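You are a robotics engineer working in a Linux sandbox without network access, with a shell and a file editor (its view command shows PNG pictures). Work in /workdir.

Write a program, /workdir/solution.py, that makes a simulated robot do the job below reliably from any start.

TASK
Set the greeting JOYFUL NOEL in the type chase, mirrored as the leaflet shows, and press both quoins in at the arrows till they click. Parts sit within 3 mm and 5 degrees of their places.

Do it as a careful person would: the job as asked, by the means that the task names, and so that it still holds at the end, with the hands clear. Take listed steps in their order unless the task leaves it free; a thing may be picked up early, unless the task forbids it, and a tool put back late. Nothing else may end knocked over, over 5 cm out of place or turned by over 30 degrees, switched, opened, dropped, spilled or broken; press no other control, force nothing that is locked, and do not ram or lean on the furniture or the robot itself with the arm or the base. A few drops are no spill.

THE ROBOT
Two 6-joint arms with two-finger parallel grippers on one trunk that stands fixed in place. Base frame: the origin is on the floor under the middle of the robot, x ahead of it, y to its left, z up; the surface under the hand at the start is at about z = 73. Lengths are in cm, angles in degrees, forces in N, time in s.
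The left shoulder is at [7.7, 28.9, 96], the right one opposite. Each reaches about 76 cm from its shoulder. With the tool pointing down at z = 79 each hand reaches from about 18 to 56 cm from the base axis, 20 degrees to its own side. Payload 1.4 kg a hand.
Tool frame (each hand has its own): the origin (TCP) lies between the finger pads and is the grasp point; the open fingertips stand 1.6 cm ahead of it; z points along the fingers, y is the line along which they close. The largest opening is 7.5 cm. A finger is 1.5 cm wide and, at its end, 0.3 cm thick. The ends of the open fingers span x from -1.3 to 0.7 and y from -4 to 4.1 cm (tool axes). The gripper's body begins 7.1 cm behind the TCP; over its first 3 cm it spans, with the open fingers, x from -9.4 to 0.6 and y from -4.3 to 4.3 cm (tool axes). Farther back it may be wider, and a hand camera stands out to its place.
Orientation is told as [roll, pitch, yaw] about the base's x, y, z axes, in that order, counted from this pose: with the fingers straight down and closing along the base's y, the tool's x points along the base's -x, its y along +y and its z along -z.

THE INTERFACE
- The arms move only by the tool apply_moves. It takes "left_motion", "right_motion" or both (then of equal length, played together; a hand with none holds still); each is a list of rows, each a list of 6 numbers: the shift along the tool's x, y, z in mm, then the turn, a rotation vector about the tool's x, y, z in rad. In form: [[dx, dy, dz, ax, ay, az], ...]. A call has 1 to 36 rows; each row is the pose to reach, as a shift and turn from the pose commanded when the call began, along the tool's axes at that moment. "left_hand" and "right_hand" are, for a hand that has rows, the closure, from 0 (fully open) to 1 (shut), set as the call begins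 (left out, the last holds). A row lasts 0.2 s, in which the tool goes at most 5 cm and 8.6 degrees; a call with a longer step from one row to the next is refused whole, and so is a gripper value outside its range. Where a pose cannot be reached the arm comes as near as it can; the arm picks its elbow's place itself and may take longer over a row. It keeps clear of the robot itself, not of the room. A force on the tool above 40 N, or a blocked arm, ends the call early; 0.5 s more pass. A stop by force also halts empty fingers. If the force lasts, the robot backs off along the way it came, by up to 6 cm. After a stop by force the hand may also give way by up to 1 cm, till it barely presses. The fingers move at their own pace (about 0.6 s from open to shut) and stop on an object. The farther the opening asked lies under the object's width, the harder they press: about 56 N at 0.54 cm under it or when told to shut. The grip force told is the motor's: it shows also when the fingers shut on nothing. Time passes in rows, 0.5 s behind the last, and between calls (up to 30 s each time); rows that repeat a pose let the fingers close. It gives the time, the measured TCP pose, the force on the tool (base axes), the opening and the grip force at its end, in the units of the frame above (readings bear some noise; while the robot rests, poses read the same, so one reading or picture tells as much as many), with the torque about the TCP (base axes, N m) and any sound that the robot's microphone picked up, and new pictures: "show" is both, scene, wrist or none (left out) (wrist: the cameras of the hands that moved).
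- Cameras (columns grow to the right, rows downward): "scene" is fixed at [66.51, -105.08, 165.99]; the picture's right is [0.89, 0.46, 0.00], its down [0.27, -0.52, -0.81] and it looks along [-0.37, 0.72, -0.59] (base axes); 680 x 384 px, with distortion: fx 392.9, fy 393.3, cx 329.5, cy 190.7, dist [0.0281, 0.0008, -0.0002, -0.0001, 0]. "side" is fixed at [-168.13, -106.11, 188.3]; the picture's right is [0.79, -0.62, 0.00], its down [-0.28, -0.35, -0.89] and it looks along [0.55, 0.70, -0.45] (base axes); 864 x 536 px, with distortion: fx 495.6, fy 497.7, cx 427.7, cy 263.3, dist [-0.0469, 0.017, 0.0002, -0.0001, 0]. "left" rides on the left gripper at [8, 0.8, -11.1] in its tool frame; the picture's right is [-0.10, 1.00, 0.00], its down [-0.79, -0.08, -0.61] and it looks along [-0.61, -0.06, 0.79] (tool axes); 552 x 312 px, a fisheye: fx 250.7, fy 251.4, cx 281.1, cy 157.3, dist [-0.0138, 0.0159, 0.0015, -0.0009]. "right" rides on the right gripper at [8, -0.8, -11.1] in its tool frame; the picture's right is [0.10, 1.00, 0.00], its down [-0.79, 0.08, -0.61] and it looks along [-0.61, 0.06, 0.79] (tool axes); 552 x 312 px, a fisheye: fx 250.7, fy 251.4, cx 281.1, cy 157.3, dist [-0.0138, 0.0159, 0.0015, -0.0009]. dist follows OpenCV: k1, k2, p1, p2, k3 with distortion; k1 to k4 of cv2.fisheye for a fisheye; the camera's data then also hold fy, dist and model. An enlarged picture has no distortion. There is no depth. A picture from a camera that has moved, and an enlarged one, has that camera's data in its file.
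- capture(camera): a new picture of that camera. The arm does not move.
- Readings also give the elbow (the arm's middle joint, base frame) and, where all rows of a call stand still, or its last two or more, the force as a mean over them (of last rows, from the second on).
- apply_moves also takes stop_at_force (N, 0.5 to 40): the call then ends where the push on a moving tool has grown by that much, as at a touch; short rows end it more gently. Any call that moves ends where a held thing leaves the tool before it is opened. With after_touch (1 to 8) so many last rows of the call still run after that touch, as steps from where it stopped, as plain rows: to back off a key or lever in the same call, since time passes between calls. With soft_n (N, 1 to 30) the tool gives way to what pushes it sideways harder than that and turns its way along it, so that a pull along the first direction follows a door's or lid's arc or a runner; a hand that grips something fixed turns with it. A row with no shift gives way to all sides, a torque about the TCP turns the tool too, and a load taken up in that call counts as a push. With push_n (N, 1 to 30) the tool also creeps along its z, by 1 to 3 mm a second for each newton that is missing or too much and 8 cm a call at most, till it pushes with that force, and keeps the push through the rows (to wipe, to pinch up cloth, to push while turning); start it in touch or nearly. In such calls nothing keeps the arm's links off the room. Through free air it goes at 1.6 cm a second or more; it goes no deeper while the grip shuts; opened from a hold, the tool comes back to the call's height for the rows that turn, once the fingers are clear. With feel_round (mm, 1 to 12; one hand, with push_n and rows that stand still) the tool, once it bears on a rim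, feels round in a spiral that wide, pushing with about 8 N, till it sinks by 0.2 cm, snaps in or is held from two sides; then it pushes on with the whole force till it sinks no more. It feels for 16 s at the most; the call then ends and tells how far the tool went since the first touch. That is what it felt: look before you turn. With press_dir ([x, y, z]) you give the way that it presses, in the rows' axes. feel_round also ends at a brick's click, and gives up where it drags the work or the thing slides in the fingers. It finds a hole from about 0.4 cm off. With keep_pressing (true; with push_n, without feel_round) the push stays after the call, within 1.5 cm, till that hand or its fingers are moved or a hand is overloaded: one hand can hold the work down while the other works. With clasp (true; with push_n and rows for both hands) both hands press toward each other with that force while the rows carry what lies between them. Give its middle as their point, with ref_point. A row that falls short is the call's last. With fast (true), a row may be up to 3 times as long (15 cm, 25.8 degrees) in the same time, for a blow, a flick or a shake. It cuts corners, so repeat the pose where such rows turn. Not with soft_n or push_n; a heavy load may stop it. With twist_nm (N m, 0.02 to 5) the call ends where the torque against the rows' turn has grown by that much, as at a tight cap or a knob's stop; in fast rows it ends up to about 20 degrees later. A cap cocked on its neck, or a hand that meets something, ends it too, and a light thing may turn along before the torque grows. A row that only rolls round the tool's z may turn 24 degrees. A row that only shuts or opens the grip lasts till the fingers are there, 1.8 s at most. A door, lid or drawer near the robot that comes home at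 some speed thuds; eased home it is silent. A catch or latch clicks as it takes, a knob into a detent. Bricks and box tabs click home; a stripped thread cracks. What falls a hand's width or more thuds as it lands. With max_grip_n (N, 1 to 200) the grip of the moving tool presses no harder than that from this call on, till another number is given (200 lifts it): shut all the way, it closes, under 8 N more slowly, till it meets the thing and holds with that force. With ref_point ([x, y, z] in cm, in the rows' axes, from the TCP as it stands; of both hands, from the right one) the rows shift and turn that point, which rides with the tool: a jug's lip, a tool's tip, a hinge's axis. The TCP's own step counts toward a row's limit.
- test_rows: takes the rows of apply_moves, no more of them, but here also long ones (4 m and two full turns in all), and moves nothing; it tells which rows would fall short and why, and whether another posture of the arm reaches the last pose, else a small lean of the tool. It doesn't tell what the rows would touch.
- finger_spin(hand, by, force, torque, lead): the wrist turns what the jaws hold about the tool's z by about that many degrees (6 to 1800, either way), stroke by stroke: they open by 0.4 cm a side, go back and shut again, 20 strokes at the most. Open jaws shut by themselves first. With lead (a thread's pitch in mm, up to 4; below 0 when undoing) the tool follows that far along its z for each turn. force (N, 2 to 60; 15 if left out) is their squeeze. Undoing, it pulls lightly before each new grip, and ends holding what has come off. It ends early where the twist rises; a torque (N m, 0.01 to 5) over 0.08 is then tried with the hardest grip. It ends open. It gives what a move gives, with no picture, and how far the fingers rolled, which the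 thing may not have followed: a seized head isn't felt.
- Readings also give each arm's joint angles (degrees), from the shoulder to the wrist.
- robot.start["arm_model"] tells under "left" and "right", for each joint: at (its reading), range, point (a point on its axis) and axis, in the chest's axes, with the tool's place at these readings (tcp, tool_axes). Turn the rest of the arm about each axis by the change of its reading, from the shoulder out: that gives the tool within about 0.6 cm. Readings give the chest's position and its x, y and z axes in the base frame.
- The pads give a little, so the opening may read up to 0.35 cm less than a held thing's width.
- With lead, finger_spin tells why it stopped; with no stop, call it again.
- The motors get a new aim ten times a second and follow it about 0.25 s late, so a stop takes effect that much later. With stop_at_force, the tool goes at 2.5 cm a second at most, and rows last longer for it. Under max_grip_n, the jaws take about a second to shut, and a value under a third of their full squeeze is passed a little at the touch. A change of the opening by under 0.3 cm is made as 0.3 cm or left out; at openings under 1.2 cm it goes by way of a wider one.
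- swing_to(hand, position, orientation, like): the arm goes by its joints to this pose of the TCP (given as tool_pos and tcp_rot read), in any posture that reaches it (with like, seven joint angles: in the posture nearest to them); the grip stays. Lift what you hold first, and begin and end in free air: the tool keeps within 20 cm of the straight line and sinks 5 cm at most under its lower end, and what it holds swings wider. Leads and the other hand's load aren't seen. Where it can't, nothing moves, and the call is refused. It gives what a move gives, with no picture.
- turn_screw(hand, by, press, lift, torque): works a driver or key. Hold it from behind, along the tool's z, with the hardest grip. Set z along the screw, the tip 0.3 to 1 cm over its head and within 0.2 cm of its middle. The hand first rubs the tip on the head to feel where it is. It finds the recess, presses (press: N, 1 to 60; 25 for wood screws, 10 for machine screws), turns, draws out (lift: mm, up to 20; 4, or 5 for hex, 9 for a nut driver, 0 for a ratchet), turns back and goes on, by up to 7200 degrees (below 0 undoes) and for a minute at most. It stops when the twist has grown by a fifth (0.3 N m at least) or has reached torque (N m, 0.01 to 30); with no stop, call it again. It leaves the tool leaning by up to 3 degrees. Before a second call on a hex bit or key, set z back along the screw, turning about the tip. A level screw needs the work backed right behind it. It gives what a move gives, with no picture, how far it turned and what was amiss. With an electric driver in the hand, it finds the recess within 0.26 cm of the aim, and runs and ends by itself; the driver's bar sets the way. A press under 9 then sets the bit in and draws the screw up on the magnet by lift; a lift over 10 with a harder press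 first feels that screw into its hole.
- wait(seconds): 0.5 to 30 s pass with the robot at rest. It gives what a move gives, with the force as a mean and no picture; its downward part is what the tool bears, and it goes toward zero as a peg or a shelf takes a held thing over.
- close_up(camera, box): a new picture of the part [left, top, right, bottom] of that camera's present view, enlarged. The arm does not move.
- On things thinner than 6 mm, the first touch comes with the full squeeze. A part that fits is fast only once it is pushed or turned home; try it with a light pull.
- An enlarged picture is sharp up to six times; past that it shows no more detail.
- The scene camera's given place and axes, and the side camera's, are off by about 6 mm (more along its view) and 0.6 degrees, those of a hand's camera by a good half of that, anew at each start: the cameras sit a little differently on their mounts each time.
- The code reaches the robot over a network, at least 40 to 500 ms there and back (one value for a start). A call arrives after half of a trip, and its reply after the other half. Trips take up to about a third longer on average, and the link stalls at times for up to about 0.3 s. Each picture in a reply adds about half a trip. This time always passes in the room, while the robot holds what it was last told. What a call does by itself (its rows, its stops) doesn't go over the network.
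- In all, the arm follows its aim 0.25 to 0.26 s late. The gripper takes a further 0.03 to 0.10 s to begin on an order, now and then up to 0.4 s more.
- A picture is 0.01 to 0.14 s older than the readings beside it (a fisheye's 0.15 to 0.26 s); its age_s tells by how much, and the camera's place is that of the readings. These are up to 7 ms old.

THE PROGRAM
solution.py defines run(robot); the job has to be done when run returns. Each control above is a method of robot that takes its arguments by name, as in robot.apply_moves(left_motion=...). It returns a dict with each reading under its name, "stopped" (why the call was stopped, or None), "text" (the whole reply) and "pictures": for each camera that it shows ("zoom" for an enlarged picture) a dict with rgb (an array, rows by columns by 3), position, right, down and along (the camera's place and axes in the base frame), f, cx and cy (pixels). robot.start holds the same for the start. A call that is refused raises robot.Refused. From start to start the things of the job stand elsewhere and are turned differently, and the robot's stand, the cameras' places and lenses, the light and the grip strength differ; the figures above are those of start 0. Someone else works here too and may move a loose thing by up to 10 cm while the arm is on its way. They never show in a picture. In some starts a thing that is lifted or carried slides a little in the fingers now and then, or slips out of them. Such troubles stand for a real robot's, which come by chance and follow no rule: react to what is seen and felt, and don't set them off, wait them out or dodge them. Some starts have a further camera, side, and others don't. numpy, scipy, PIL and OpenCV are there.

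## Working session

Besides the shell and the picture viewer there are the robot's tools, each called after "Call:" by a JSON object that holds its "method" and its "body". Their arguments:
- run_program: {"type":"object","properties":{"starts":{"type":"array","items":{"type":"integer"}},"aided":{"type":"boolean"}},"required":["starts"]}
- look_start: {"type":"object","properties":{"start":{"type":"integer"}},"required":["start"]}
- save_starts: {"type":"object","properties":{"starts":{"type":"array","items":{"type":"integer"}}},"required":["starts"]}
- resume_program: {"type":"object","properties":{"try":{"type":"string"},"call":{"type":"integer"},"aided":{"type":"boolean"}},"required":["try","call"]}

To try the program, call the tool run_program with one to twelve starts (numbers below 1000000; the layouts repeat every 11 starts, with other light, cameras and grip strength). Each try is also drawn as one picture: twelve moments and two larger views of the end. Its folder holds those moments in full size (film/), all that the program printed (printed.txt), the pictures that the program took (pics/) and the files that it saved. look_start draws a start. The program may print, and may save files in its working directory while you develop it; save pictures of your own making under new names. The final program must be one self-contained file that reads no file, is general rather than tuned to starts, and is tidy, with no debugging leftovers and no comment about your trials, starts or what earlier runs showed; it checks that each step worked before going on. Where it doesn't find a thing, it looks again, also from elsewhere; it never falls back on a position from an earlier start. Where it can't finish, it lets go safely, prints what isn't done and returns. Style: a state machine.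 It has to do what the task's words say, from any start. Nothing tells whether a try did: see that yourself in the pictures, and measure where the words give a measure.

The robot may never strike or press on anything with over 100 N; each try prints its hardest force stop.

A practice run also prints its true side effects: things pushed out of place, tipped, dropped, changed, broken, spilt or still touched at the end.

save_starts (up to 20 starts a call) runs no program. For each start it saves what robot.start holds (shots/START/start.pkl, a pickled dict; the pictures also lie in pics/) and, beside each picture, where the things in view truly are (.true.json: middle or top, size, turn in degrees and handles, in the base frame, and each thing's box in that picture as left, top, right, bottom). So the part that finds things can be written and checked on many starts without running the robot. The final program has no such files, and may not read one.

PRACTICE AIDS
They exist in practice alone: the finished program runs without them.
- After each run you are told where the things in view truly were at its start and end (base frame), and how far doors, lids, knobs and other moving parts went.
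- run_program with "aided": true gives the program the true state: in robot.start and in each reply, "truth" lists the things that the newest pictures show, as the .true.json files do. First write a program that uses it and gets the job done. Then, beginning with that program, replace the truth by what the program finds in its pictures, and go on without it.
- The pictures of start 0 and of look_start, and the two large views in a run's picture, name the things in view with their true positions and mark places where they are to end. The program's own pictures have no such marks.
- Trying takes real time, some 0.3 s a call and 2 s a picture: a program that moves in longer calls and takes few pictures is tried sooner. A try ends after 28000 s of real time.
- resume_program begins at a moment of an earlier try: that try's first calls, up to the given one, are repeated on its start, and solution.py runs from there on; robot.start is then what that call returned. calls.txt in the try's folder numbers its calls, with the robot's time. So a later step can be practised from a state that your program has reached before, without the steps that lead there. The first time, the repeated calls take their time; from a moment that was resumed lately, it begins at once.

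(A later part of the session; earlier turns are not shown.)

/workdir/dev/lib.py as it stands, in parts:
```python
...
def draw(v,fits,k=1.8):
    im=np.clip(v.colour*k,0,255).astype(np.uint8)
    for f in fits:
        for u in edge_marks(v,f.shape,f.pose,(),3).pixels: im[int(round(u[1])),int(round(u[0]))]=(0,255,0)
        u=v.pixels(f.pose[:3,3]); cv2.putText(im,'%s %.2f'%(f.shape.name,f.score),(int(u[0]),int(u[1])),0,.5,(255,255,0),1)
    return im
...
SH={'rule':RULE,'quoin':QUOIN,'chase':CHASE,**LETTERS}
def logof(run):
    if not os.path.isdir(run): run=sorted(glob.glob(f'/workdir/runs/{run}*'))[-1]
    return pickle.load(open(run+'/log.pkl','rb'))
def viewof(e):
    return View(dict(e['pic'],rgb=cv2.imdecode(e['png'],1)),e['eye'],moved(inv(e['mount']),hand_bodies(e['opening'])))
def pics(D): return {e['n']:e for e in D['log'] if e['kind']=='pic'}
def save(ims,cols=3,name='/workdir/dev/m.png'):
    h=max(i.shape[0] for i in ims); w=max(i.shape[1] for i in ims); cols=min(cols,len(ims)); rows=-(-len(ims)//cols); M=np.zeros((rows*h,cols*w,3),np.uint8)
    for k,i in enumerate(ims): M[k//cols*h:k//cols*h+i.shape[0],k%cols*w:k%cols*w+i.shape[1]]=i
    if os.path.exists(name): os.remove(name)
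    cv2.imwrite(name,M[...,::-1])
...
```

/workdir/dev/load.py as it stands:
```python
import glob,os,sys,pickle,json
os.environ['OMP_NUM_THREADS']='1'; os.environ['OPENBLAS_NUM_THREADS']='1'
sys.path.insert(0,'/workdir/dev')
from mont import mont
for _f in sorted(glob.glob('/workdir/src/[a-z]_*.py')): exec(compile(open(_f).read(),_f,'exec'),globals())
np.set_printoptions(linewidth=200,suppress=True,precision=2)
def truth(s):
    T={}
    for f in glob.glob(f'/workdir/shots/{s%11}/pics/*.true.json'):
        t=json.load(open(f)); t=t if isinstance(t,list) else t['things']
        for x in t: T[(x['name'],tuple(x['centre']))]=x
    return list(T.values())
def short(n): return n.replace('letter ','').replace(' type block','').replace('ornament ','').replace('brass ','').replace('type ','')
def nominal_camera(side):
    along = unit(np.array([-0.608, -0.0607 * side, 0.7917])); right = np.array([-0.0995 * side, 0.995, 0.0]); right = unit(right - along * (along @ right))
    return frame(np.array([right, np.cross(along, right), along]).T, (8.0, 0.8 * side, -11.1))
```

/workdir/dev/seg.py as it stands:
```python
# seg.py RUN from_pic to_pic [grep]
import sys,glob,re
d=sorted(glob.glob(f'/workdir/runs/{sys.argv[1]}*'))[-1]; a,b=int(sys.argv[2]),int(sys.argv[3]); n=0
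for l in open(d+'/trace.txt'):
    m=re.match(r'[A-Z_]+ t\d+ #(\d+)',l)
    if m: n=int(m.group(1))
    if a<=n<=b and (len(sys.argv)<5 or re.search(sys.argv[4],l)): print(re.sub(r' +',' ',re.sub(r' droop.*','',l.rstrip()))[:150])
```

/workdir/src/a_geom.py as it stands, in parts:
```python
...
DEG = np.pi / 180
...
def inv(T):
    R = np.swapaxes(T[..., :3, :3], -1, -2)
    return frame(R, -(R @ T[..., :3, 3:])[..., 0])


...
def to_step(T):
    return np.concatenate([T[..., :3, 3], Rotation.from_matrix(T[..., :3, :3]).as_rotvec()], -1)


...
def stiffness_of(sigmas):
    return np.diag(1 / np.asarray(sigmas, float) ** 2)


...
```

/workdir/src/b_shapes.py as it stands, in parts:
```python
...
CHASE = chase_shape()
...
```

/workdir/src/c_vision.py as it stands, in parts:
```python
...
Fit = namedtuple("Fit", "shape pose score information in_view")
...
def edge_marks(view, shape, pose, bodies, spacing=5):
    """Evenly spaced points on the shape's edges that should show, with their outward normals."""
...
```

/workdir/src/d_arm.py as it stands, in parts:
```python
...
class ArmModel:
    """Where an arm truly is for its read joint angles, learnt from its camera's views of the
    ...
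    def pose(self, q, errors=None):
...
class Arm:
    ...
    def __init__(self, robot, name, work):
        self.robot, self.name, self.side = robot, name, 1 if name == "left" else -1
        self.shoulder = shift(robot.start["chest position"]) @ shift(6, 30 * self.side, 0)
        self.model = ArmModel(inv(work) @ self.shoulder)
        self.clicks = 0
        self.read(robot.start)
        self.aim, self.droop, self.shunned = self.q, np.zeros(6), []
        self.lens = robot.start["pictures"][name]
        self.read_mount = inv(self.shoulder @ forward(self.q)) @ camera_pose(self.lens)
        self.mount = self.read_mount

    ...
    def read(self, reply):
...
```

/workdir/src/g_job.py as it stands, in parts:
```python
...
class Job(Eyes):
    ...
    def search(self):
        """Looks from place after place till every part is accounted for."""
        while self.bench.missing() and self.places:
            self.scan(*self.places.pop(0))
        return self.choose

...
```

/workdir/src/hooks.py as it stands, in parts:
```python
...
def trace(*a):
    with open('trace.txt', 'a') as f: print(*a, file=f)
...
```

View /workdir/dev/m.png

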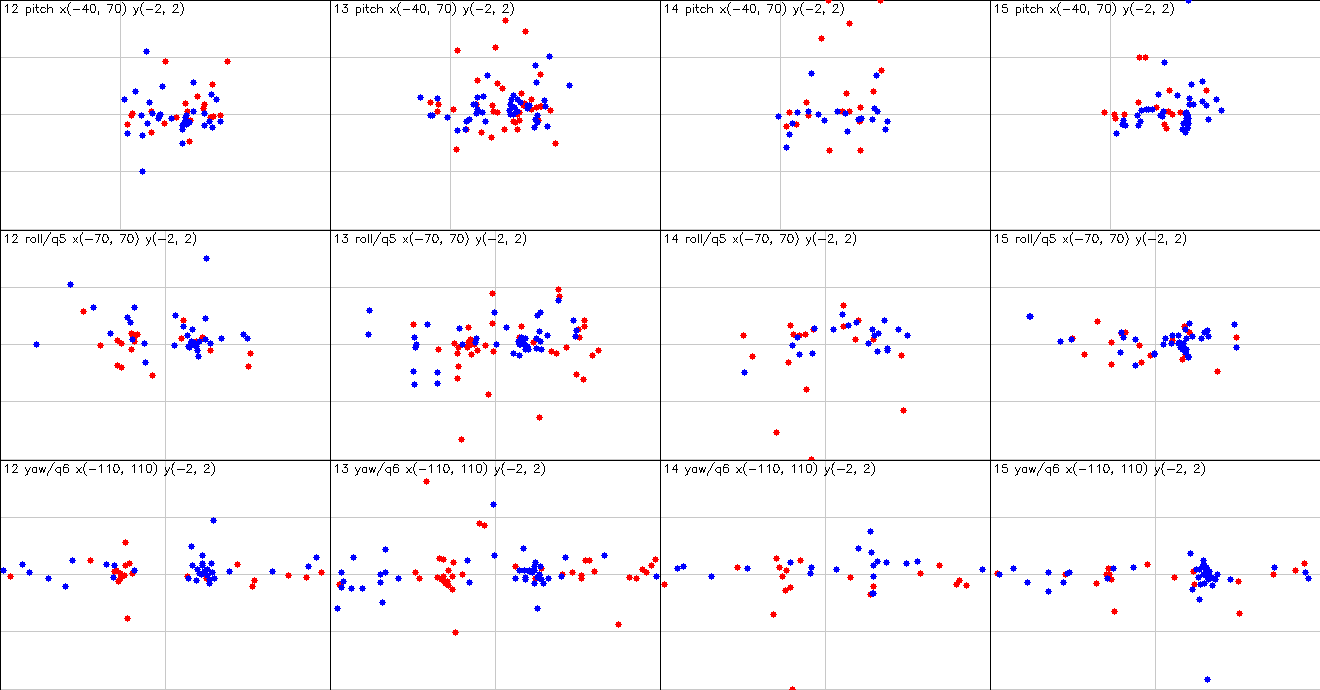

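```bash
cd /workdir; cat > dev/ins.py <<'E'
import sys,glob,re
for r in sorted(sum([glob.glob(f'runs/{a}*') for a in sys.argv[1:]],[])):
    L=open(r+'/trace.txt').read().splitlines(); print(r)
    for i,l in enumerate(L):
        if l.startswith('INSERT'):
            j=i-1
            while not L[j].startswith('CARRY'): j-=1
            learn=[x for x in L[j:i] if 'learn' in x]; held=[x for x in L[j:i] if 'held' in x]
            k=i+1
            while k<len(L) and L[k].startswith(' '): k+=1
            zs=[x.split('part z')[1].strip() for x in L[i:k] if 'part z' in x]
            m=k
            while m<len(L) and 'CHECK ' not in L[m][1:] and not L[m].startswith('TAKE'): m+=1
            f=lambda s:re.sub(r'\s+',' ',s)
            print(' ',f(l)[7:].split(' ',2)[2].split('(')[0],re.search(r'y-?\d+ p-?\d+',l).group(),f(learn[-1]).split('learn')[1].split('->')[0][:16] if learn else '', '->',f(learn[-1]).split('->')[1] if learn else 'NO SIGHT','z',' '.join(zs))
E
python dev/ins.py 025
```

```text
runs/025_start12
  L y-0 p30  #30 l s0.85 v0. ->  [-0.01 0.1 -0.25 0.19 -0.02 0.09] z 1.79 1.49
  U y-1 p29  #37 l s0.89 v0. ->  [-0.42 -0.44 0.17 0.11 0.06 0.09] z 1.51 1.50
  F y-0 p35  #41 r s0.92 v0. ->  [-1.47 -0.82 0.97 0.24 0.45 0.34] z 1.73 1.43
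  Y y-0 p36  #45 l s0.94 v0. ->  [-3.24 0.88 1.88 0.02 0.72 -0.06] z 2.58 2.58 2.43 2.62 2.61 2.59 2.07 1.60
  O y0 p36  #50 r s0.91 v0. ->  [-0.4 0.33 0.33 -0.07 0.24 -0.09] z 1.56 1.51
  J y-0 p30  #54 r s0.83 v0. ->  [-0.59 0.53 0.2 0.08 0.04 0.17] z 1.78 1.55
  quoin y90 p53  #64 r s0.76 v0. ->  [ 0.44 0.67 -0.09 -0.03 0.06 -0.04] z 2.48 2.48
  rule y-90 p40  #68 l s0.76 v0. ->  [-0.08 -0.6 -0.04 -0.06 0.2 -0.13] z 1.88 1.89
  star y-0 p40  #73 l s0.78 v0. ->  [-4.9 -0.9 1.59 0.22 0.98 0.53] z 1.93 1.56
  L y0 p30  #77 r s0.89 v0. ->  [-5.77 -3.27 3.25 0.8 1.45 0.93] z 2.63 2.65 2.30 2.63 2.59 2.65 2.00 1.63
  E y0 p19  #83 r s0.93 v0. ->  [ 0.58 -1.05 0.01 0.05 -0.02 -0.12] z 2.44 2.68 2.09 1.67
  O y90 p15  #87 r s0.58 v0. ->  [-0.64 0.38 0.75 0.13 1.31 0.25] z 2.19 2.18
  N y0 p10  #91 r s0.72 v0. ->  [-0.13 -0.33 0.15 0.17 -0.12 0.05] z 1.78 1.59
  star y-90 p-31  #95 r s0.63 v0. ->  [ 0.15 0.52 0.15 0.99 -0.92 0.2 ] z 2.66 2.04 2.04
  quoin y-90 p-40  #102 r s0.68 v0 ->  [ 0.05 -0.06 1.64 1.02 0.51 0.13] z 2.59 2.62
runs/025_start13
  L y90 p-35  #74 l s0.51 v0. ->  [ 0.01 -0.06 0.37 -0.26 0.66 -0.02] z 2.54 2.56 2.16 2.06
  U y-0 p29  #83 l s0.83 v0. ->  [0.49 0.72 0.07 0.06 0.18 0.12] z 1.50 1.52
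  F y0 p35  #89 r s0.95 v0. ->  [-2.03 0.34 1.19 0.15 0.71 0.25] z 1.71 1.47
  Y y0 p36  #93 l s0.90 v0. ->  [-3.75 2.09 2.33 -0.13 0.97 -0.22] z 2.64 2.64 2.51 2.53 2.41 2.58 2.13 1.77
  O y-0 p30  #97 r s0.92 v0. ->  [-0.53 0.55 0.2 0.09 0.17 0.09] z 1.86 1.51
  J y0 p29  #103 r s0.82 v0 ->  [-0.23 0.14 0.29 0.06 0.2 -0.05] z 2.45 2.60 1.91 1.55
  quoin y90 p55  #110 r s0.81 v0 ->  [-0.02 1.42 0.05 0.16 0.09 0. ] z 2.29 2.31
  rule y-91 p44  #116 l s0.80 v0 ->  [-0.06 -0.6 -0.17 -0.05 0.08 -0.01] z 2.49 2.47 2.63 2.64 2.78 2.74 2.53
  rule y-90 p-30  #122 r s0.65 v0 ->  [-0.1 0.17 -0.9 0.3 0.25 -0.05] z 1.65 1.74
  star y0 p10  #126 l s0.74 v0 ->  [ 0.44 0.28 -0.3 -0.25 -0.22 -0.25] z 2.02 1.52
  L y-1 p15  #132 l s0.78 v0 ->  [ 0.83 0.59 -0.38 -0.21 -0.35 -0.18] z 1.73 1.50
  E y-0 p20  #138 l s0.81 v0 ->  [-0.17 0.65 0.48 0.15 0.4 0.25] z 2.12 1.50
  O y-0 p35  #142 r s0.93 v0 ->  [-3.18 1.72 1.15 -0.32 0.83 -0.62] z 1.91 1.54
  N y-0 p30  #146 l s0.89 v0 ->  [-2.21 2.61 1.37 -0.03 0.53 -0.06] z 2.20 1.56
  star y1 p11  -> NO SIGHT z 1.76 1.60
  quoin y90 p56  #158 r s0.85 v0 ->  [ 1.21 0.32 0.87 0.61 -0.01 -0.5 ] z 2.40 2.41
runs/025_start14
  L y-0 p17  #36 l s0.61 v0. ->  [-3.6 -0.58 3.14 -0.03 1.75 0.07] z 1.98 1.39
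  U y-1 p19  #42 l s0.86 v0. ->  [-0.25 -0.14 -0.97 0.35 0.12 0.27] z 1.84 1.47
  F y0 p45  #46 r s0.84 v0. ->  [ 0.26 -0.26 -0.17 -0.01 -0.08 -0.07] z 2.38 2.61 2.28 2.36 2.54 2.61 2.29
  F y0 p45  #48 r s0.88 v0. ->  [ 0.01 -0.21 -0.18 -0.11 0. -0.22] z 2.30 2.56 2.04 1.55
  Y y0 p40  #52 r s0.96 v0. ->  [ 0.1 0.28 -0.14 -0.27 0. -0.46] z 2.58 2.57 2.38 2.56 2.44 2.60 2.34
  Y y0 p40  #54 r s0.97 v0. ->  [-3.31 2.1 1.59 -0.33 0.67 -0.47] z 2.63 2.60 2.58 2.63 2.62 2.63 2.29
  Y y-0 p30  #58 l s0.91 v0. ->  [-0.93 0.39 0.91 0.12 0.52 0.33] z 1.85 1.43
  O y0 p35  #62 r s0.95 v0. ->  [-1.49 1.51 0.37 0.07 -0.07 0.41] z 2.60 2.64 2.62 2.67 2.61 2.61 1.93 1.57
  J y0 p32  #66 l s0.76 v0. ->  [-4.41 1.62 2.65 -0.66 1.58 -0.66] z 2.00 1.71
runs/025_start15
  L y-0 p40  #30 r s0.94 v0. ->  [-0.72 -0.31 0.47 0.02 0.23 0.08] z 1.63 1.50
  U y-0 p30  #34 l s0.79 v0. ->  [-0.35 -0.28 0.23 0.05 -0.02 -0.19] z 1.84 1.55
  F y90 p46  -> NO SIGHT z 2.63 1.98 1.86
  Y y0 p30  #45 r s0.92 v0. ->  [-0.28 -0.19 0.12 -0.22 0.51 -0.39] z 1.92 1.45
  O y-0 p25  #49 r s0.87 v0. ->  [-0.03 0.17 0.06 0.09 -0.05 0.1 ] z 1.82 1.52
  J y0 p20  #56 r s0.83 v0. ->  [ 0.78 -1.03 0.41 -0.11 0.43 -0.25] z 2.10 1.52
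  quoin y-90 p-39  #61 r s0.85 v0. ->  [-0.01 0.2 0.16 0.22 0.06 0. ] z 2.11 1.80
  rule y-90 p51  -> NO SIGHT z 2.28 2.58 2.31 2.54 2.29 2.53 2.26
  rule y90 p30  -> NO SIGHT z 1.98 2.01
  star y-0 p14  #74 l s0.84 v0. ->  [-0.24 0.93 0.14 0.06 0.18 -0. ] z 1.87 1.50
  L y90 p40  -> NO SIGHT z 2.10 1.88
  E y-90 p31  #82 l s0.50 v0. ->  [-0.59 -0.34 -0.51 0.03 1.07 -0.65] z 2.25 1.93
  O y-0 p9  #86 r s0.91 v0. ->  [ 0.54 -0.09 -0.13 -0.02 0.15 -0.09] z 1.60 1.52
  N y-0 p30  #91 l s0.92 v0. ->  [-3.22 1.93 1.97 0.02 0.55 -0.15] z 2.41 2.64 2.24 2.38 1.93 1.58
  star y90 p0  #96 r s0.61 v0. ->  [ 0.04 0.56 -0.64 -0.03 -0.16 0.06] z 2.03 1.56
  quoin y90 p55  #108 r s0.88 v0 ->  [-0.1 0.07 0.86 0.5 0.13 0.03] z 2.37 2.41
  quoin y90 p1  #119 r s0.72 v0 ->  [-0.38 0.52 -0.83 -0.04 -0.24 0.01] z 1.88 1.87
```

```bash
cd /workdir; cat dev/show.py; python dev/show.py 025_start12 45 77
```

```text
# show.py run n1 n2 ...  [raw] [guess]
exec(open('/workdir/dev/lib.py').read())
P=pics(logof(sys.argv[1])); ims=[]
for n in [int(a) for a in sys.argv[2:] if a.isdigit()]:
    e=P[n]; v=viewof(e); fits=[] if 'raw' in sys.argv else [Fit(SH[s],v.eye@T,sc,0,0) for s,T,sc in e['fits']]
    if 'parts' in sys.argv: fits+=[Fit(SH[s],T,c,0,0) for s,T,c,_ in e['parts']]
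    im=draw(v,fits,min(2.2,200/np.quantile(v.grey,.98)))
    if 'guess' in sys.argv and 'guess' in e:
        for u in edge_marks(v,SH[[f[0] for f in e['fits'] if f[0]!='chase'][-1]],v.eye@e['guess'],(),3).pixels: im[int(round(u[1])),int(round(u[0]))]=(255,0,255)
    cv2.putText(im,'#%d'%n,(5,18),0,.6,(0,255,255),2); ims.append(im)
save(ims,2 if len(ims)==4 else 3)
```

View /workdir/dev/m.png

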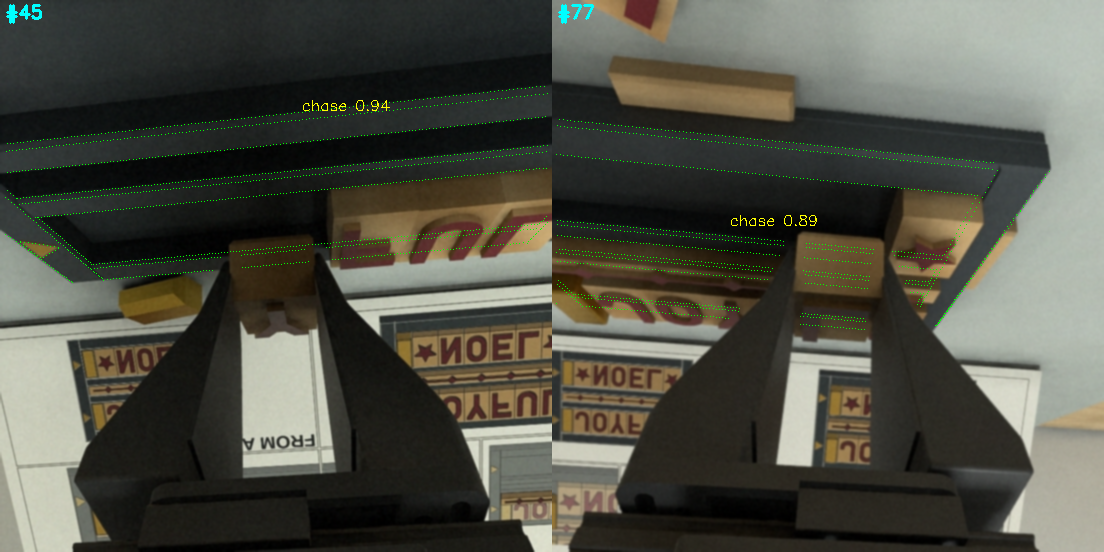

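```bash
cd /workdir; cat > dev/r2.py <<'E'
exec(open('/workdir/dev/lib.py').read())
np.set_printoptions(linewidth=200,suppress=True,precision=2)
runs=sorted(sum([glob.glob(f'runs/{a}*') for a in sys.argv[1:]],[]))
def dataset(D,name):
    a=D['arms'][name]; out=[]; last=np.zeros(6); q0=None; play=np.zeros(6); lag=np.zeros(6); st=''
    S=list(a['sights'])
    for e in D['log']:
        if e['arm']!=name: continue
        if e['kind']=='move':
            path=np.r_[[e['aims'][0] if q0 is None else q0],e['aims']]
            for d in np.diff(path,axis=0): play=np.clip(play+d/(0.4*DEG),-1,1)
            q0=e['aims'][-1]; lag=(e['aims'][-1]-e['q'])/DEG; st=e['state']
        elif S and np.allclose(e['q'],S[0][0]) and any(f[0]=='chase' for f in e['fits']):
            out.append((*S.pop(0),play.copy(),lag.copy(),e['n'],st,e['opening']))
    return out
def solve(base,data,feat,doubt):
    m=ArmModel(base); qs,tcps,W=[np.array([d[k] for d in data]) for k in range(3)]; F=np.array([feat(d) for d in data]) # n,6,k
    n0=len(m.DOUBT); DB=np.r_[m.DOUBT,doubt]; x=np.zeros(len(DB))
    def res(x): return to_step(m.pose(qs+F@x[n0:],x[:n0])@inv(tcps))
    for tol in (1e6,1e3,100,30,30):
        r=res(x); J=np.stack([(res(x+1e-5*e)-r)/1e-5 for e in np.eye(len(x))],1)
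        mis=np.einsum('ni,nij,nj->n',r,W,r); t=1/(1+mis/tol)**2
        P=J@W*t[:,None,None]; x=x-np.linalg.solve(np.einsum('nai,nbi->ab',P,J)+stiffness_of(DB),np.einsum('nai,ni->a',P,r)+x/DB**2)
    r=res(x); mis=np.einsum('ni,nij,nj->n',r,W,r)
    return x[n0:]/DEG,mis,r
if __name__=='__main__':
  for r in runs:
    D=logof(r)
    for name in ('left','right'):
        data=dataset(D,name); base=D['arms'][name]['base']
        for lab,feat,db in (('none',lambda d:np.zeros((6,1)),[1]),('play',lambda d:np.diag(d[3]),[.5*DEG]*6),('lag',lambda d:np.diag(d[4]),[1*DEG]*6),('held',lambda d:np.eye(6)*(d[6]=='carry'),[.5*DEG]*6)):
            x,mis,_=solve(base,data,feat,db); print(r[9:],name,len(data),lab,x,'mis q',np.quantile(mis,[.5,.75,.9]),'sumlog %.1f'%np.log1p(mis/10).sum())
E
python dev/r2.py 025
```

```text
start12 left 21 none [0.] mis q [1.41 3.42 5.08] sumlog 5.4
start12 left 21 play [-0.1  -0.02  0.    0.   -0.03 -0.04] mis q [0.59 0.78 1.79] sumlog 1.6
start12 left 21 lag [-0.52 -0.03  0.   -0.01  0.12 -0.27] mis q [0.98 2.26 3.26] sumlog 2.9
start12 left 21 held [-0.04  0.04  0.08 -0.3  -0.12 -0.02] mis q [1.23 3.22 3.7 ] sumlog 5.0
start12 right 33 none [0.] mis q [ 2.1   4.47 14.16] sumlog 10.2
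start12 right 33 play [-0.07 -0.03  0.   -0.   -0.01 -0.05] mis q [1.55 2.67 5.73] sumlog 7.2
start12 right 33 lag [-0.43 -0.04 -0.05 -0.06  0.05 -0.01] mis q [1.5  3.38 7.54] sumlog 7.2
start12 right 33 held [-0.12 -0.03  0.18 -0.37 -0.15 -0.03] mis q [ 2.13  4.34 10.21] sumlog 9.3
start13 left 39 none [0.] mis q [1.39 3.27 6.63] sumlog 8.2
start13 left 39 play [-0.06 -0.03 -0.01  0.01 -0.04  0.04] mis q [1.   1.92 2.99] sumlog 5.9
start13 left 39 lag [-0.24 -0.05 -0.01  0.01 -0.07 -0.01] mis q [1.26 2.35 3.74] sumlog 6.3
start13 left 39 held [-0.09  0.04  0.18 -0.39 -0.01  0.  ] mis q [1.13 2.33 3.87] sumlog 7.0
start13 right 43 none [0.] mis q [1.7  3.52 5.53] sumlog 9.1
start13 right 43 play [-0.05 -0.02  0.01  0.02  0.03  0.01] mis q [1.2  2.08 3.14] sumlog 6.8
start13 right 43 lag [-0.27 -0.04  0.03  0.08 -0.02  0.07] mis q [1.27 1.83 3.1 ] sumlog 6.7
start13 right 43 held [-0.09 -0.09  0.17 -0.19  0.13 -0.06] mis q [1.19 2.71 4.61] sumlog 7.9
start14 left 19 none [0.] mis q [ 5.92  8.08 57.17] sumlog 17.3
start14 left 19 play [-0.04 -0.02  0.05 -0.06  0.07  0.15] mis q [ 5.05  8.82 32.07] sumlog 15.7
start14 left 19 lag [ 0.1  -0.12 -0.04  0.05  0.35  0.4 ] mis q [ 3.35  6.78 55.62] sumlog 15.6
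start14 left 19 held [ 0.01 -0.08  0.01 -0.13  0.14  0.18] mis q [ 5.26  8.41 58.65] sumlog 17.1
start14 right 20 none [0.] mis q [1.46 3.08 7.02] sumlog 4.8
start14 right 20 play [-0.09 -0.02 -0.01 -0.   -0.1  -0.05] mis q [0.98 1.84 2.61] sumlog 2.8
start14 right 20 lag [-0.53 -0.03 -0.06 -0.09  0.   -0.1 ] mis q [1.17 2.35 4.18] sumlog 3.3
start14 right 20 held [ 0.08 -0.18  0.06  0.14 -0.3   0.04] mis q [1.11 1.76 6.49] sumlog 4.1
start15 left 17 none [0.] mis q [1.5  2.58 4.94] sumlog 2.9
start15 left 17 play [-0.02 -0.01 -0.01  0.03 -0.   -0.04] mis q [1.18 2.35 3.68] sumlog 2.6
start15 left 17 lag [-0.31 -0.05  0.02  0.14  0.    0.15] mis q [0.84 1.57 2.61] sumlog 1.9
start15 left 17 held [ 0.1   0.04 -0.05 -0.05  0.25  0.05] mis q [1.57 2.43 3.53] sumlog 2.6
start15 right 45 none [0.] mis q [ 2.11  4.06 15.98] sumlog 15.9
start15 right 45 play [-0.07 -0.04  0.01  0.04 -0.02  0.02] mis q [1.52 2.77 7.35] sumlog 12.3
start15 right 45 lag [-0.16 -0.1  -0.04 -0.06  0.02 -0.11] mis q [1.62 4.18 7.35] sumlog 13.6
start15 right 45 held [-0.07 -0.18  0.29 -0.2   0.02 -0.08] mis q [ 2.01  3.61 13.1 ] sumlog 15.3
```

```bash
cd /workdir; python dev/seg.py 025_start12 42 47 | cut -c1-150; python dev/seg.py 025_start14 43 59 | cut -c1-130 | grep -v settle
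```

```text
TAKE t347 #42 Y(-7.92,23.13,1.20|-87 t0) left 1.8 (-8.7,23.1,1.0 y3 p35 r0) open 4.8
 track #43 Y s0.68 v1.00 [ 0.29 -0.51 0.04 0.11 0.81 0.02]
 grip 0.00 -> 2.50 58.1
CARRY t368 #43
 held #44 Y s4.9 [ 0.77 -0.17 -0.4 -0.12 0.9 0.01]
 learn #45 l s0.94 v0.37 [-3.96 0.4 1.99 0.02 0.77 -0.11] -> [-3.24 0.88 1.88 0.02 0.72 -0.06]
INSERT t372 #45 Y(3.66,-1.28,1.55|-90 t0) (2.9,-1.3,1.3 y-0 p36 r-0) cost 0.2
 settle 2 [0.26 1.59 0.96 0.11 0.12 0.17]
 slide [ 2.17 -1.51 7.62 -0.37 -0.75 0.15] part z 2.58
 settle 1 [-0.41 1.47 -1.58 0.2 -0.07 0.18]
 slide [ 2.58 -1.18 7.62 -0.33 -0.79 0.16] part z 2.58
 settle 2 [ 0.24 -0.14 1.54 0.18 -0.18 -0.18]
 slide [ 1.6 0.3 6.22 -0.02 -0.32 0.1 ] part z 2.43
 settle 2 [-0.25 -0.19 0.72 -0.04 0.07 0.05]
 slide [ 2.97 -1.54 8.12 -0.32 -0.46 0.06] part z 2.62
 settle 1 [ 0.34 -0.47 2.01 0.06 -0.01 0.37]
 slide [ 3.14 -1.47 7.79 -0.59 -0.93 0.28] part z 2.61
 settle 1 [-0.51 -0.25 -0.77 0.11 0.03 -0.08]
 slide [ 2.05 -2.28 7.77 -0.36 -0.62 -0.04] part z 2.59
 settle 1 [-0.36 0.37 -0.32 -0.02 -0.14 0. ]
 slide [ 1.19 -0.52 2.57 -0.32 -0.49 0.06] part z 2.07
 slide [ 1.59 -1.03 3.82 -0.34 -0.52 0.05] part z 1.60
 grip 3.10 -> 3.09 0.1
NUDGE t412 #45
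CHECK t421 #45
 learn #46 l s0.95 v0.51 [-0.31 -0. 0.34 0.07 -0.09 0.08] -> [-0.13 0.06 0.17 0.04 -0.09 0.05]
 track #46 Y s0.94 v0.65 [-0.08 0.25 0.3 0.06 -0.17 -0.14]
 CHECK Y [ 0. 0.25 0.23 0.06 -0.17] lean 0.2
INSPECT t423 #46 O(7.46,-33.65,0.59|-151 t14) 0.54
TAKE t436 #47 O(7.50,-33.52,0.81|-150 t13) right 1.5 (7.2,-32.9,0.5 y-62 p22 r5) open 6.0
 track #48 O s0.76 v1.00 [-0.27 -1.09 -1.21 0.42 -1.85 -0.58]
 grip 0.00 -> 2.52 58.1
TAKE t288 #43 F(-6.04,-28.11,1.02|-71 t0) right 1.9 (-6.4,-28.2,1.1 y19 p45 r0) open 4.8
 track #44 F s0.65 v0.97 [ 0.32 -0.66 -0.93 -0.08 0.63 -0.42]
 grip 0.00 -> 2.50 53.3
CARRY t306 #44
 held #45 F s6.7 [-0.04 0.26 0.04 0.04 0.09 0.12]
 learn #46 r s0.84 v0.45 [ 0.52 -0.49 -1.56 -0.04 -0.07 -0.17] -> [ 0.26 -0.26 -0.17 -0.01 -0.08 -0.07]
INSERT t309 #46 F(3.66,1.32,1.55|-90 t0) (3.2,1.3,1.6 y0 p45 r-0) cost 0.3
 slide [-0.59 2.63 5.69 0.01 -0.36 -0.01] part z 2.38
 slide [ 3.26 3.03 7.83 0.56 -0.81 -0.04] part z 2.61
 slide [ 0.52 0.32 4.77 0.12 -0.24 0.13] part z 2.28
 slide [-0.28 -0.62 5.54 -0.11 -0.37 -0.08] part z 2.36
 slide [ 0.63 1.66 7.29 0.29 -0.34 0.27] part z 2.54
 slide [ 3.22 2.41 7.9 0.4 -0.89 -0.18] part z 2.61
 slide [ 1.09 0.85 4.69 0.49 -0.69 0.08] part z 2.29
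CARRY t337 #46
 held #47 F s6.9 [-0.01 0.02 -0.02 -0.03 -0.1 -0.1 ]
 learn #48 r s0.88 v0.42 [ 0. -0.41 -0.33 -0.13 0.02 -0.27] -> [ 0.01 -0.21 -0.18 -0.11 0. -0.22]
INSERT t339 #48 F(3.66,1.32,1.55|-90 t0) (3.2,1.3,1.6 y0 p45 r-0) cost 0.3
 slide [-1.12 0.81 4.91 0.01 -0.2 0.13] part z 2.30
 slide [-0.48 -1.42 7.61 -0.17 0.16 -0.01] part z 2.56
 slide [ 0.06 0.72 2.36 0.17 -0.11 -0.12] part z 2.04
 slide [ 0.96 -0.16 3.43 0.14 -0.07 -0.13] part z 1.55
 grip 3.10 -> 3.10 0.0
NUDGE t355 #48
CHECK t362 #48
 learn #49 r s0.90 v0.48 [-2.4 0.3 1.23 0.23 0.25 0.35] -> [-1.73 0.07 1.01 0.24 0.16 0.31]
 track #49 F s0.93 v0.70 [ 0.07 1.8 -0.49 0.34 -0.52 0.08]
 CHECK F [ 0. 1.78 -0.43 0.34 -0.52] lean 0.6
TAKE t364 #49 Y(-11.30,7.75,1.10|-12 t0) right 1.8 (-11.5,7.0,0.9 y78 p40 r-0) open 4.8
 track #50 Y s0.69 v1.00 [-4.64 6.93 0.87 -0.26 0.17 2.9 ]
 grip 0.00 -> 2.50 52.9
CARRY t376 #50
 held #51 Y s5.3 [ 0.25 0.24 0.36 -0. 0.32 0. ]
 learn #52 r s0.96 v0.40 [-0.06 -0.06 -0.11 -0.29 0.03 -0.51] -> [ 0.1 0.28 -0.14 -0.27 0. -0.46]
INSERT t380 #52 Y(3.66,-1.28,1.55|-90 t0) (2.9,-1.3,1.3 y0 p40 r-0) cost 0.3
 slide [ 2.89 0.78 7.53 0.44 -0.92 -0.2 ] part z 2.58
 slide [ 2.41 0.63 7.46 0.53 -0.85 -0.13] part z 2.57
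 slide [ 1.76 0.78 5.67 0.24 -0.33 0.11] part z 2.38
 slide [ 2.58 2.16 7.31 0.36 -0.76 0.04] part z 2.56
 slide [ 0.89 1.21 6.33 0.03 -0.29 0.22] part z 2.44
 slide [ 3.31 1.36 7.73 0.59 -0.98 0.04] part z 2.60
 slide [ 2.11 0.4 5.13 0.62 -0.85 -0.07] part z 2.34
CARRY t411 #52
 held #53 Y s3.4 [ 1.59 0.02 -2.22 0.08 -0.39 0.03]
 learn #54 r s0.97 v0.38 [-3.34 2.1 1.52 -0.35 0.65 -0.47] -> [-3.31 2.1 1.59 -0.33 0.67 -0.47]
INSERT t413 #54 Y(3.66,-1.28,1.55|-90 t0) (3.2,-1.3,1.3 y0 p40 r0) cost 0.3
 slide [ 3.57 2.7 7.94 0.62 -1.21 0.12] part z 2.63
 slide [ 3.22 1.75 7.76 0.57 -0.93 -0.03] part z 2.60
 slide [ 0.06 -0.2 7.74 0.03 -0.24 0.11] part z 2.58
 slide [ 2.03 2.55 8.17 0.09 -0.39 -0.02] part z 2.63
 slide [ 2.9 3.54 7.91 0.66 -1.11 0.23] part z 2.62
 slide [ 3.19 2.65 8.11 0.57 -0.71 -0.13] part z 2.63
 slide [ 0.54 0.88 4.85 0.24 -0.31 0.04] part z 2.29
CARRY t439 #54
 held #55 Y s4.7 [-0.11 0.01 -0.08 0.08 -0.49 -0.06]
PUT_DOWN t442 #55 Y(-21.50,12.00,0.10|-45 t0) (-21.8,11.6,-0.2 y45 p39 r0) cost 1.7
 slide [ 1.09 2.57 5.92 0.68 -0.41 0.09] part z 0.31
 grip 4.10 -> 4.10 0.0
TAKE t450 #55 Y(-21.34,12.28,0.10|-45 t0) left 1.6 (-21.8,11.8,-0.2 y45 p30 r0) open 4.8
 track #56 Y s0.58 v1.00 [ 5.37 -6.02 -1.99 0.33 0.16 0.23]
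 grip 0.00 -> 2.50 52.9
CARRY t469 #56
 held #57 Y s6.3 [ 1.7 -0.11 0.31 -0.08 0.49 -0.13]
 learn #58 l s0.91 v0.36 [-0.99 0.93 1.55 0.02 0.6 0.46] -> [-0.93 0.39 0.91 0.12 0.52 0.33]
INSERT t472 #58 Y(3.66,-1.28,1.55|-90 t0) (3.2,-1.3,1.1 y-0 p30 r-0) cost 0.2
 slide [ 1.38 0.05 0.42 -0.22 -0.39 0.02] part z 1.85
 slide [ 1.12 -1.26 2.26 -0.12 -0.38 -0.03] part z 1.43
 grip 3.10 -> 3.10 0.1
NUDGE t481 #58
CHECK t488 #58
 learn #59 l s0.87 v0.56 [-0.59 2.44 -0.13 0.26 -0.19 0.43] -> [-0.88 2.04 0.01 0.17 -0.11 0.36]
 track #59 Y s0.77 v0.74 [-0.05 2.35 -0.41 -0.48 -0.5 0.05]
 CHECK Y [ 0. 2.35 -0.47 -0.48 -0.5 ] lean 0.7
TAKE t489 #59 O(-12.78,-28.12,1.07|48 t0) right 1.7 (-13.3,-27.6,0.9 y-42 p35 r-0) open 4.8
 track #60 O s0.79 v1.00 [ 2.1 0.61 0.23 -0.44 -0.17 0.2 ]
 grip 0.00 -> 2.49 53.6
```

```bash
cd /workdir; cat > dev/z.py <<'E'
# z.py run n:x0,y0,x1,y1 ... zoomed crops raw + overlay
exec(open('/workdir/dev/lib.py').read())
P=pics(logof(sys.argv[1])); ims=[]
for a in sys.argv[2:]:
    n,b=a.split(':'); x0,y0,x1,y1=map(int,b.split(',')); e=P[int(n)]; v=viewof(e); k=max(1,int(650/(x1-x0)))
    raw=cv2.imdecode(e['png'],1)[y0:y1,x0:x1].astype(float); im=cv2.resize(np.uint8(np.clip(255*(raw/np.quantile(raw,.97))**.6,0,255)),None,fx=k,fy=k,interpolation=cv2.INTER_CUBIC)
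    for s,T,sc in e['fits']:
        for u in edge_marks(v,SH[s],v.eye@T,(),12).pixels: cv2.circle(im,(int((u[0]-x0+.5)*k),int((u[1]-y0+.5)*k)),1,(0,255,0),-1)
    ims.append(im)
save(ims,2)
E
python dev/z.py 025_start14 52:100,60,420,340 54:100,60,420,340
```

```text
(no output)
```

View /workdir/dev/m.png

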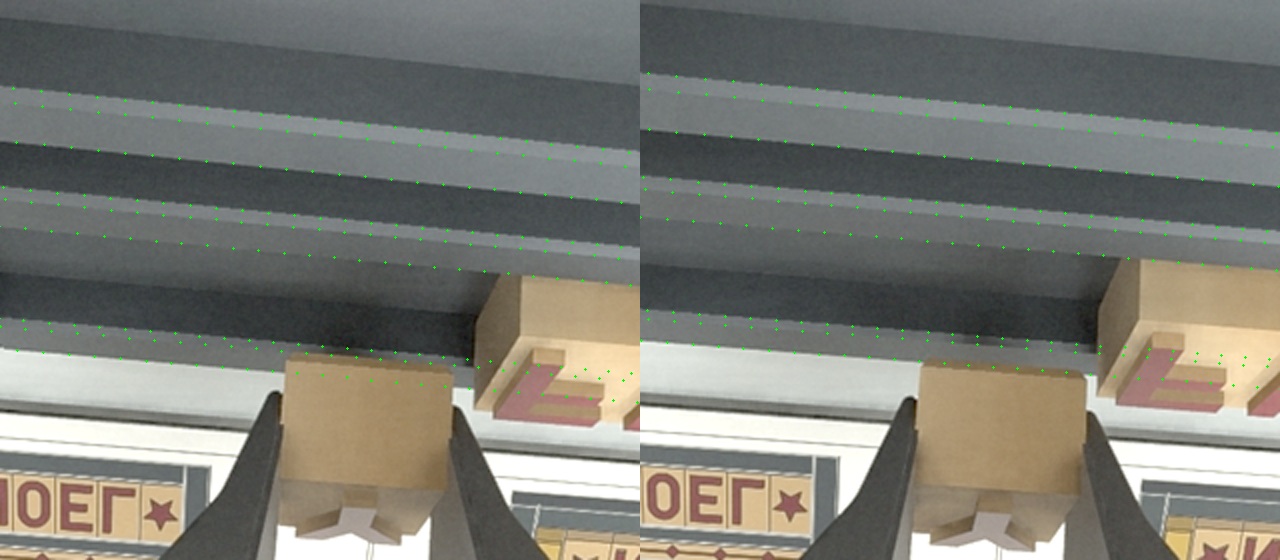

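```bash
cd /workdir; python dev/seg.py 025_start14 63 80 | cut -c1-170; python dev/show.py 025_start14 67 68 guess; sed -n 150,195p src/b_shapes.py | tail -14; sed -n 1,12p src/f_plan.py
```

```text
TAKE t553 #63 J(-6.86,20.70,0.99|-82 t3) left 1.7 (-7.6,20.6,0.8 y8 p37 r-1) open 4.8
 track #64 J s0.73 v1.00 [ 0.35 -0.74 -2.21 0.5 -0.23 -0.24]
 grip 0.00 -> 2.49 53.4
CARRY t571 #64
 held #65 J s5.8 [ 0.47 -0.11 0.67 -0.04 -2.9 0.16]
 learn #66 l s0.76 v0.32 [-5. 1.03 2.77 -0.6 1.66 -0.55] -> [-4.41 1.62 2.65 -0.66 1.58 -0.66]
INSERT t574 #66 J(3.66,-6.48,1.55|-90 t0) (3.0,-6.5,1.6 y0 p32 r-0) cost 0.2
 settle 2 [ 0.6 0.32 -0.82 0.06 -0.35 -0.02]
 slide [ 1.54 0.63 1.98 -0.05 -0.16 0.04] part z 2.00
 slide [ 0.84 -0.71 4.99 -0.05 -0.27 -0.07] part z 1.71
 grip 3.10 -> 3.09 0.0
 interrupted: out of reach
RECOVER t582 #66
CHECK t584 #66
 track #67 J s0.00 v0.78 [ 0.04 0.09 2.22 2.3 -0.62 0.1 ]
REJECT t586 #67
INSPECT t586 #67 J(3.66,-6.48,1.55|-90 t0) 0.84
 learn #68 l s0.62 v0.36 [ 1.08 -0.07 -0.98 -0.75 1.6 -0.16] -> [-0.09 0.26 -0.15 -0.83 1.56 -0.18]
FINISH t590 #68
END real 602 s, 68 pictures, 259 moves

# The hand, in the TCP's frame. A finger's profile: z, the x of its slanted side, its thickness.
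MAX_OPENING = 7.5
FINGER_BACK = 0.65
FINGER = np.array([(1.6, -0.55, 0.25), (-1.0, -3.1, 0.62), (-3.1, -5.1, 1.5), (-4.6, -8.7, 2.2),
                   (-7.1, -9.4, 2.2)])
TIP = np.array([0.05, 0.0, 1.6])
PALM = cuboid((-9.4, 0.8), (-4.5, 4.5), (-10, -6))
FINGER_SOLIDS = {side: [Solid([(x, side * y, z) for z, front, thick in FINGER[k:k + 2]
                               for x in (FINGER_BACK, front) for y in (0, thick)])
                        for k in range(len(FINGER) - 1)] for side in (1, -1)}
HAND_BULK = [((x, y, z), 0.7) for x, z in ((9.1, -10.3), (10.4, -12.1), (7.2, -11.7)) for y in (-2.2, 0, 2.2)]
HAND_BULK += [((x, y, z), 0.7) for x in (-9.4, -6, -3, 0.7) for y in (-4.5, -2, 0, 2, 4.5) for z in (-7.1, -10)]
HAND_BULK += [((4, 0, -13), 2.5), ((-4.4, 0, -16.6), 5.0), ((-4.4, 0, -22), 5.0)]

# ------------------------------------------------------------------------------------ planning

HOVER = 4.5
FINGER_GAP = 0.87        # left between a block and its neighbour for the finger that sets it
RELEASE = 0.5            # how much wider than a part the fingers open in the chase
PITCH_STEP = 5 * DEG
RESTS = np.array([UPRIGHT, *ON_SIDES])
SPOTS = grid((-21.5, -26), np.arange(-28, 29, 8), (TABLE_TOP,))
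Pick = namedtuple("Pick", "cost arm part grip hold opening")
Drop = namedtuple("Drop", "cost pose into_slot")
```

View /workdir/dev/m.png

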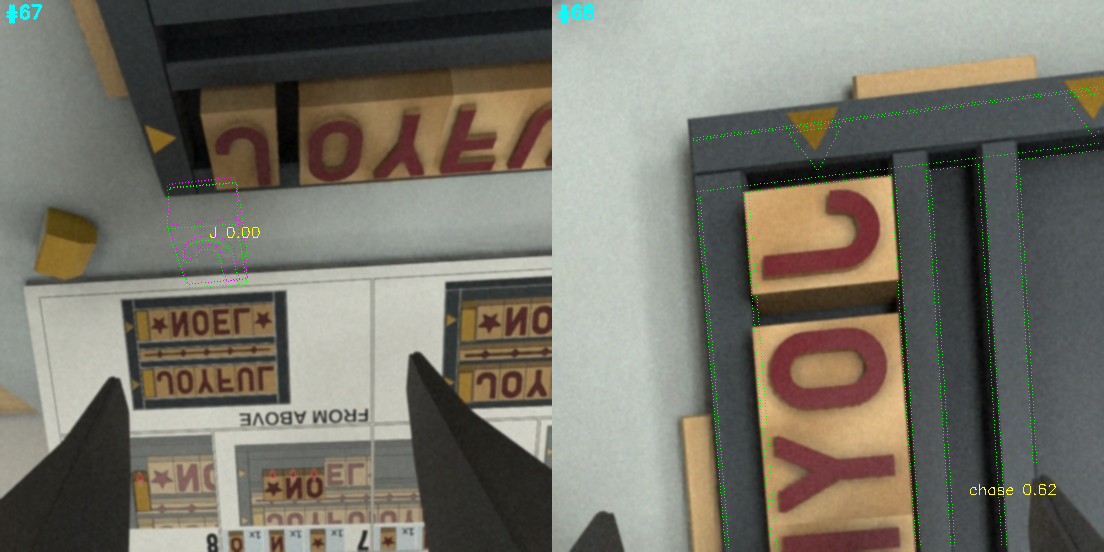

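```bash
cd /workdir; cat > dev/r3.py <<'E'
exec(open('/workdir/dev/r2.py').read().split("if __name__")[0].replace("runs=sorted","#"))
D=logof(sys.argv[1]); name=sys.argv[2]; a=D['arms'][name]; data=dataset(D,name); m=ArmModel(a['base']); m.errors=a['errors']; P=pics(D)
for d in data:
    r=to_step(m.pose(d[0])@inv(d[1])); print(d[5],d[6],(d[0]/DEG).round(),'s%.2f'%[f[2] for f in P[d[5]]['fits'] if f[0]=='chase'][0],r*[10,10,10,57.3,57.3,57.3],'mis %.1f'%(r@d[2]@r))
print((m.errors/m.DOUBT).round(1)); print(to_step(inv(a['read_mount'])@a['mount'])*[10,10,10,57.3,57.3,57.3])
for e in D['log'][-12:]: print(e['kind'],e['arm'],e['t'],(e['q']/DEG).round(1),e.get('n',''),e['pic'].get('age_s') if 'pic' in e else (e['aims'][-1]/DEG).round(1))
E
python dev/r3.py 025_start14 left
```

```text
2 get_ready [-56.  59.  47.  72. -35.  94.] s0.69 [-1.65  2.62  0.98 -0.08 -0.25 -0.2 ] mis 53.1
4 get_ready [-44.  66.  34.  75. -15.  90.] s0.61 [ 0.28 -0.34  0.44  0.12 -0.35 -0.11] mis 2.7
5 get_ready [-31.  64.  31.  64.  -5. -16.] s0.70 [ 0.51  0.29  0.5   0.24 -0.09  0.24] mis 8.4
6 get_ready [-21.  28.  96.  22.  21.  32.] s0.67 [-20.58   7.95 -18.27   1.18   2.86  -0.2 ] mis 8465.1
8 get_ready [-47.  32.  86.  41. -31. -59.] s0.73 [ 0.01 -0.76 -0.18  0.12  0.41  0.12] mis 2.5
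9 get_ready [-12.  46.  60.  65.  33.  76.] s0.80 [-0.5  -0.51 -0.1  -0.19  0.02  0.15] mis 1.9
24 survey [ -5.   9. 112.  43.  -6. -22.] s0.57 [-49.73  15.73  33.5   -2.12   8.06  -4.25] mis 8.5
25 survey [14. 29. 84. 63. 14. 87.] s0.79 [-0.11  2.43  0.4   0.4   0.13 -0.18] mis 0.5
26 survey [ 3. 55. 42. 67.  8. 31.] s0.74 [-0.36  0.86  0.36  0.71 -0.59 -0.34] mis 1.3
27 survey [-10.  48.  59.  47.   8.  17.] s0.68 [-0.59  1.38  1.27  0.34  0.06 -0.06] mis 0.4
28 survey [ -9.  16. 104.  51.  13.  63.] s0.84 [1.52 0.53 0.76 0.12 0.19 0.01] mis 6.1
36 carry [-23.  61.  55.  41.  -8. -23.] s0.61 [-3.81  2.26  3.99 -0.09  1.77 -0.23] mis 53.5
37 check [-27.  45.  66.  42. -11. -26.] s0.83 [ 0.89  0.36 -1.07 -0.16 -0.64 -0.29] mis 1.3
42 carry [-26.  64.  48.  45.  -8. -26.] s0.86 [ 0.    0.01 -0.87  0.18 -0.03  0.08] mis 6.7
43 check [-30.  48.  61.  45. -12. -29.] s0.84 [-0.65 -0.58  0.22  0.07 -0.15 -0.04] mis 5.7
58 carry [-32.  61.  57.  31. -16. -30.] s0.91 [-0.63  1.14  0.92 -0.05  0.5   0.12] mis 6.5
59 check [-33.  54.  49.  50. -13. -32.] s0.87 [-0.4   2.36 -0.16  0.07 -0.2   0.28] mis 59.2
66 carry [-38.  66.  47.  33. -20. -34.] s0.76 [-4.41  1.66  2.67 -0.73  1.55 -0.7 ] mis 5.3
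68 inspect [ -13.   67.   44.   56.   33. -107.] s0.62 [-0.09  0.26 -0.15 -0.83  1.56 -0.18] mis 5.0
[ 0.1 -0.1 -0.6  1.5 -1.8  0.  -0.8 -0.3 -0.1 -1.3  0.1  0.   0.2 -0.3  0.7 -0.1  0.8  0.4  0.2 -0.3 -1.7  0.  -0.6  0.2  0.1 -0.3 -0.3  0.2  1.7  0.6  0.1 -0.5  0.2  0.2 -0.6  0.  -0.1  0.6  0.2
 -0.3  0.6  0.3 -0.6 -1.4  0.1  0.1 -0.8  0.6  0.1  0.6  0.5 -0. ]
[-3.54  1.56  2.24 -0.04 -0.02 -0.26]
move left 576.5 [-37.7  70.7  39.2  38.3 -19.  -34.7]  [-37.5  72.1  36.3  40.5 -18.6 -34.9]
move left 577.5 [-37.6  71.3  37.6  39.3 -19.  -34.7]  [-37.4  72.5  35.2  41.3 -18.5 -35. ]
move left 579.0 [-37.5  72.2  37.9  38.2 -18.8 -34.8]  [-37.4  73.   37.4  38.6 -18.5 -35. ]
move left 580.2 [-37.6  72.3  38.5  37.5 -18.9 -34.8]  [-37.7  73.3  38.1  37.6 -18.5 -35. ]
move left 581.2 [-37.6  72.5  37.9  38.  -18.8 -34.7]  [-37.7  73.1  37.5  38.1 -18.6 -34.9]
move left 582.4 [-37.6  72.6  38.1  37.6 -18.5 -34.8]  [-37.7  73.1  37.5  38.1 -18.6 -34.9]
move left 583.8 [-37.7  71.2  33.5  43.5 -18.5 -34.8]  [-37.7  71.4  32.6  44.1 -18.5 -34.9]
move left 585.5 [-39.5  47.6  65.9  33.7 -21.2 -35.7]  [-39.8  46.1  67.4  32.7 -21.5 -35.9]
pic left 585.5 [-39.5  47.7  65.9  33.7 -21.2 -35.8] 67 0.21
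move left 590.1 [ -13.3   66.9   43.7   55.5   33.1 -107.3]  [ -13.1   68.4   41.2   57.1   33.4 -107.4]
pic left 590.1 [ -13.2   67.1   43.5   55.6   33.2 -107.1] 68 0.217
move left 595.6 [54.6 14.8 84.  66.1  0.1 -0.3]  [55.1 14.7 85.  65.2 -0.1  0.1]
```

```bash
cd /workdir; cat > dev/r4.py <<'E'
exec(open('/workdir/dev/lib.py').read())
D=logof(sys.argv[1]); P=pics(D); ims=[]
for n in map(int,sys.argv[2:]):
    e=P[n]; v=viewof(e); a=D['arms'][e['arm']]; m=ArmModel(a['base']); m.errors=a['errors']; v.eye=m.pose(e['q'])@a['mount']
    im=draw(v,[Fit(CHASE,v.eye@T,sc,0,0) for s,T,sc in e['fits'] if s=='chase'],min(2.2,200/np.quantile(v.grey,.98)))
    for u in edge_marks(v,CHASE,np.eye(4),(),3).pixels: im[int(round(u[1])),int(round(u[0]))]=(255,0,255)
    cv2.putText(im,'#%d'%n,(5,18),0,.6,(0,255,255),2); ims.append(im); print(n,e['pic']['f'],e['pic']['cx'],e['pic']['cy'],e['pic'].get('age_s'))
save(ims,2 if len(ims)==4 else 3)
E
python dev/r4.py 025_start14 6 24 67 36 66 59
```

```text
6 371.5 276.0 358.8 0.209
24 371.5 276.0 358.8 0.211
67 557.4 254.1 443.2 0.21
36 466.5 262.2 330.0 0.187
66 465.0 262.3 335.3 0.201
59 557.4 254.1 443.2 0.192
```

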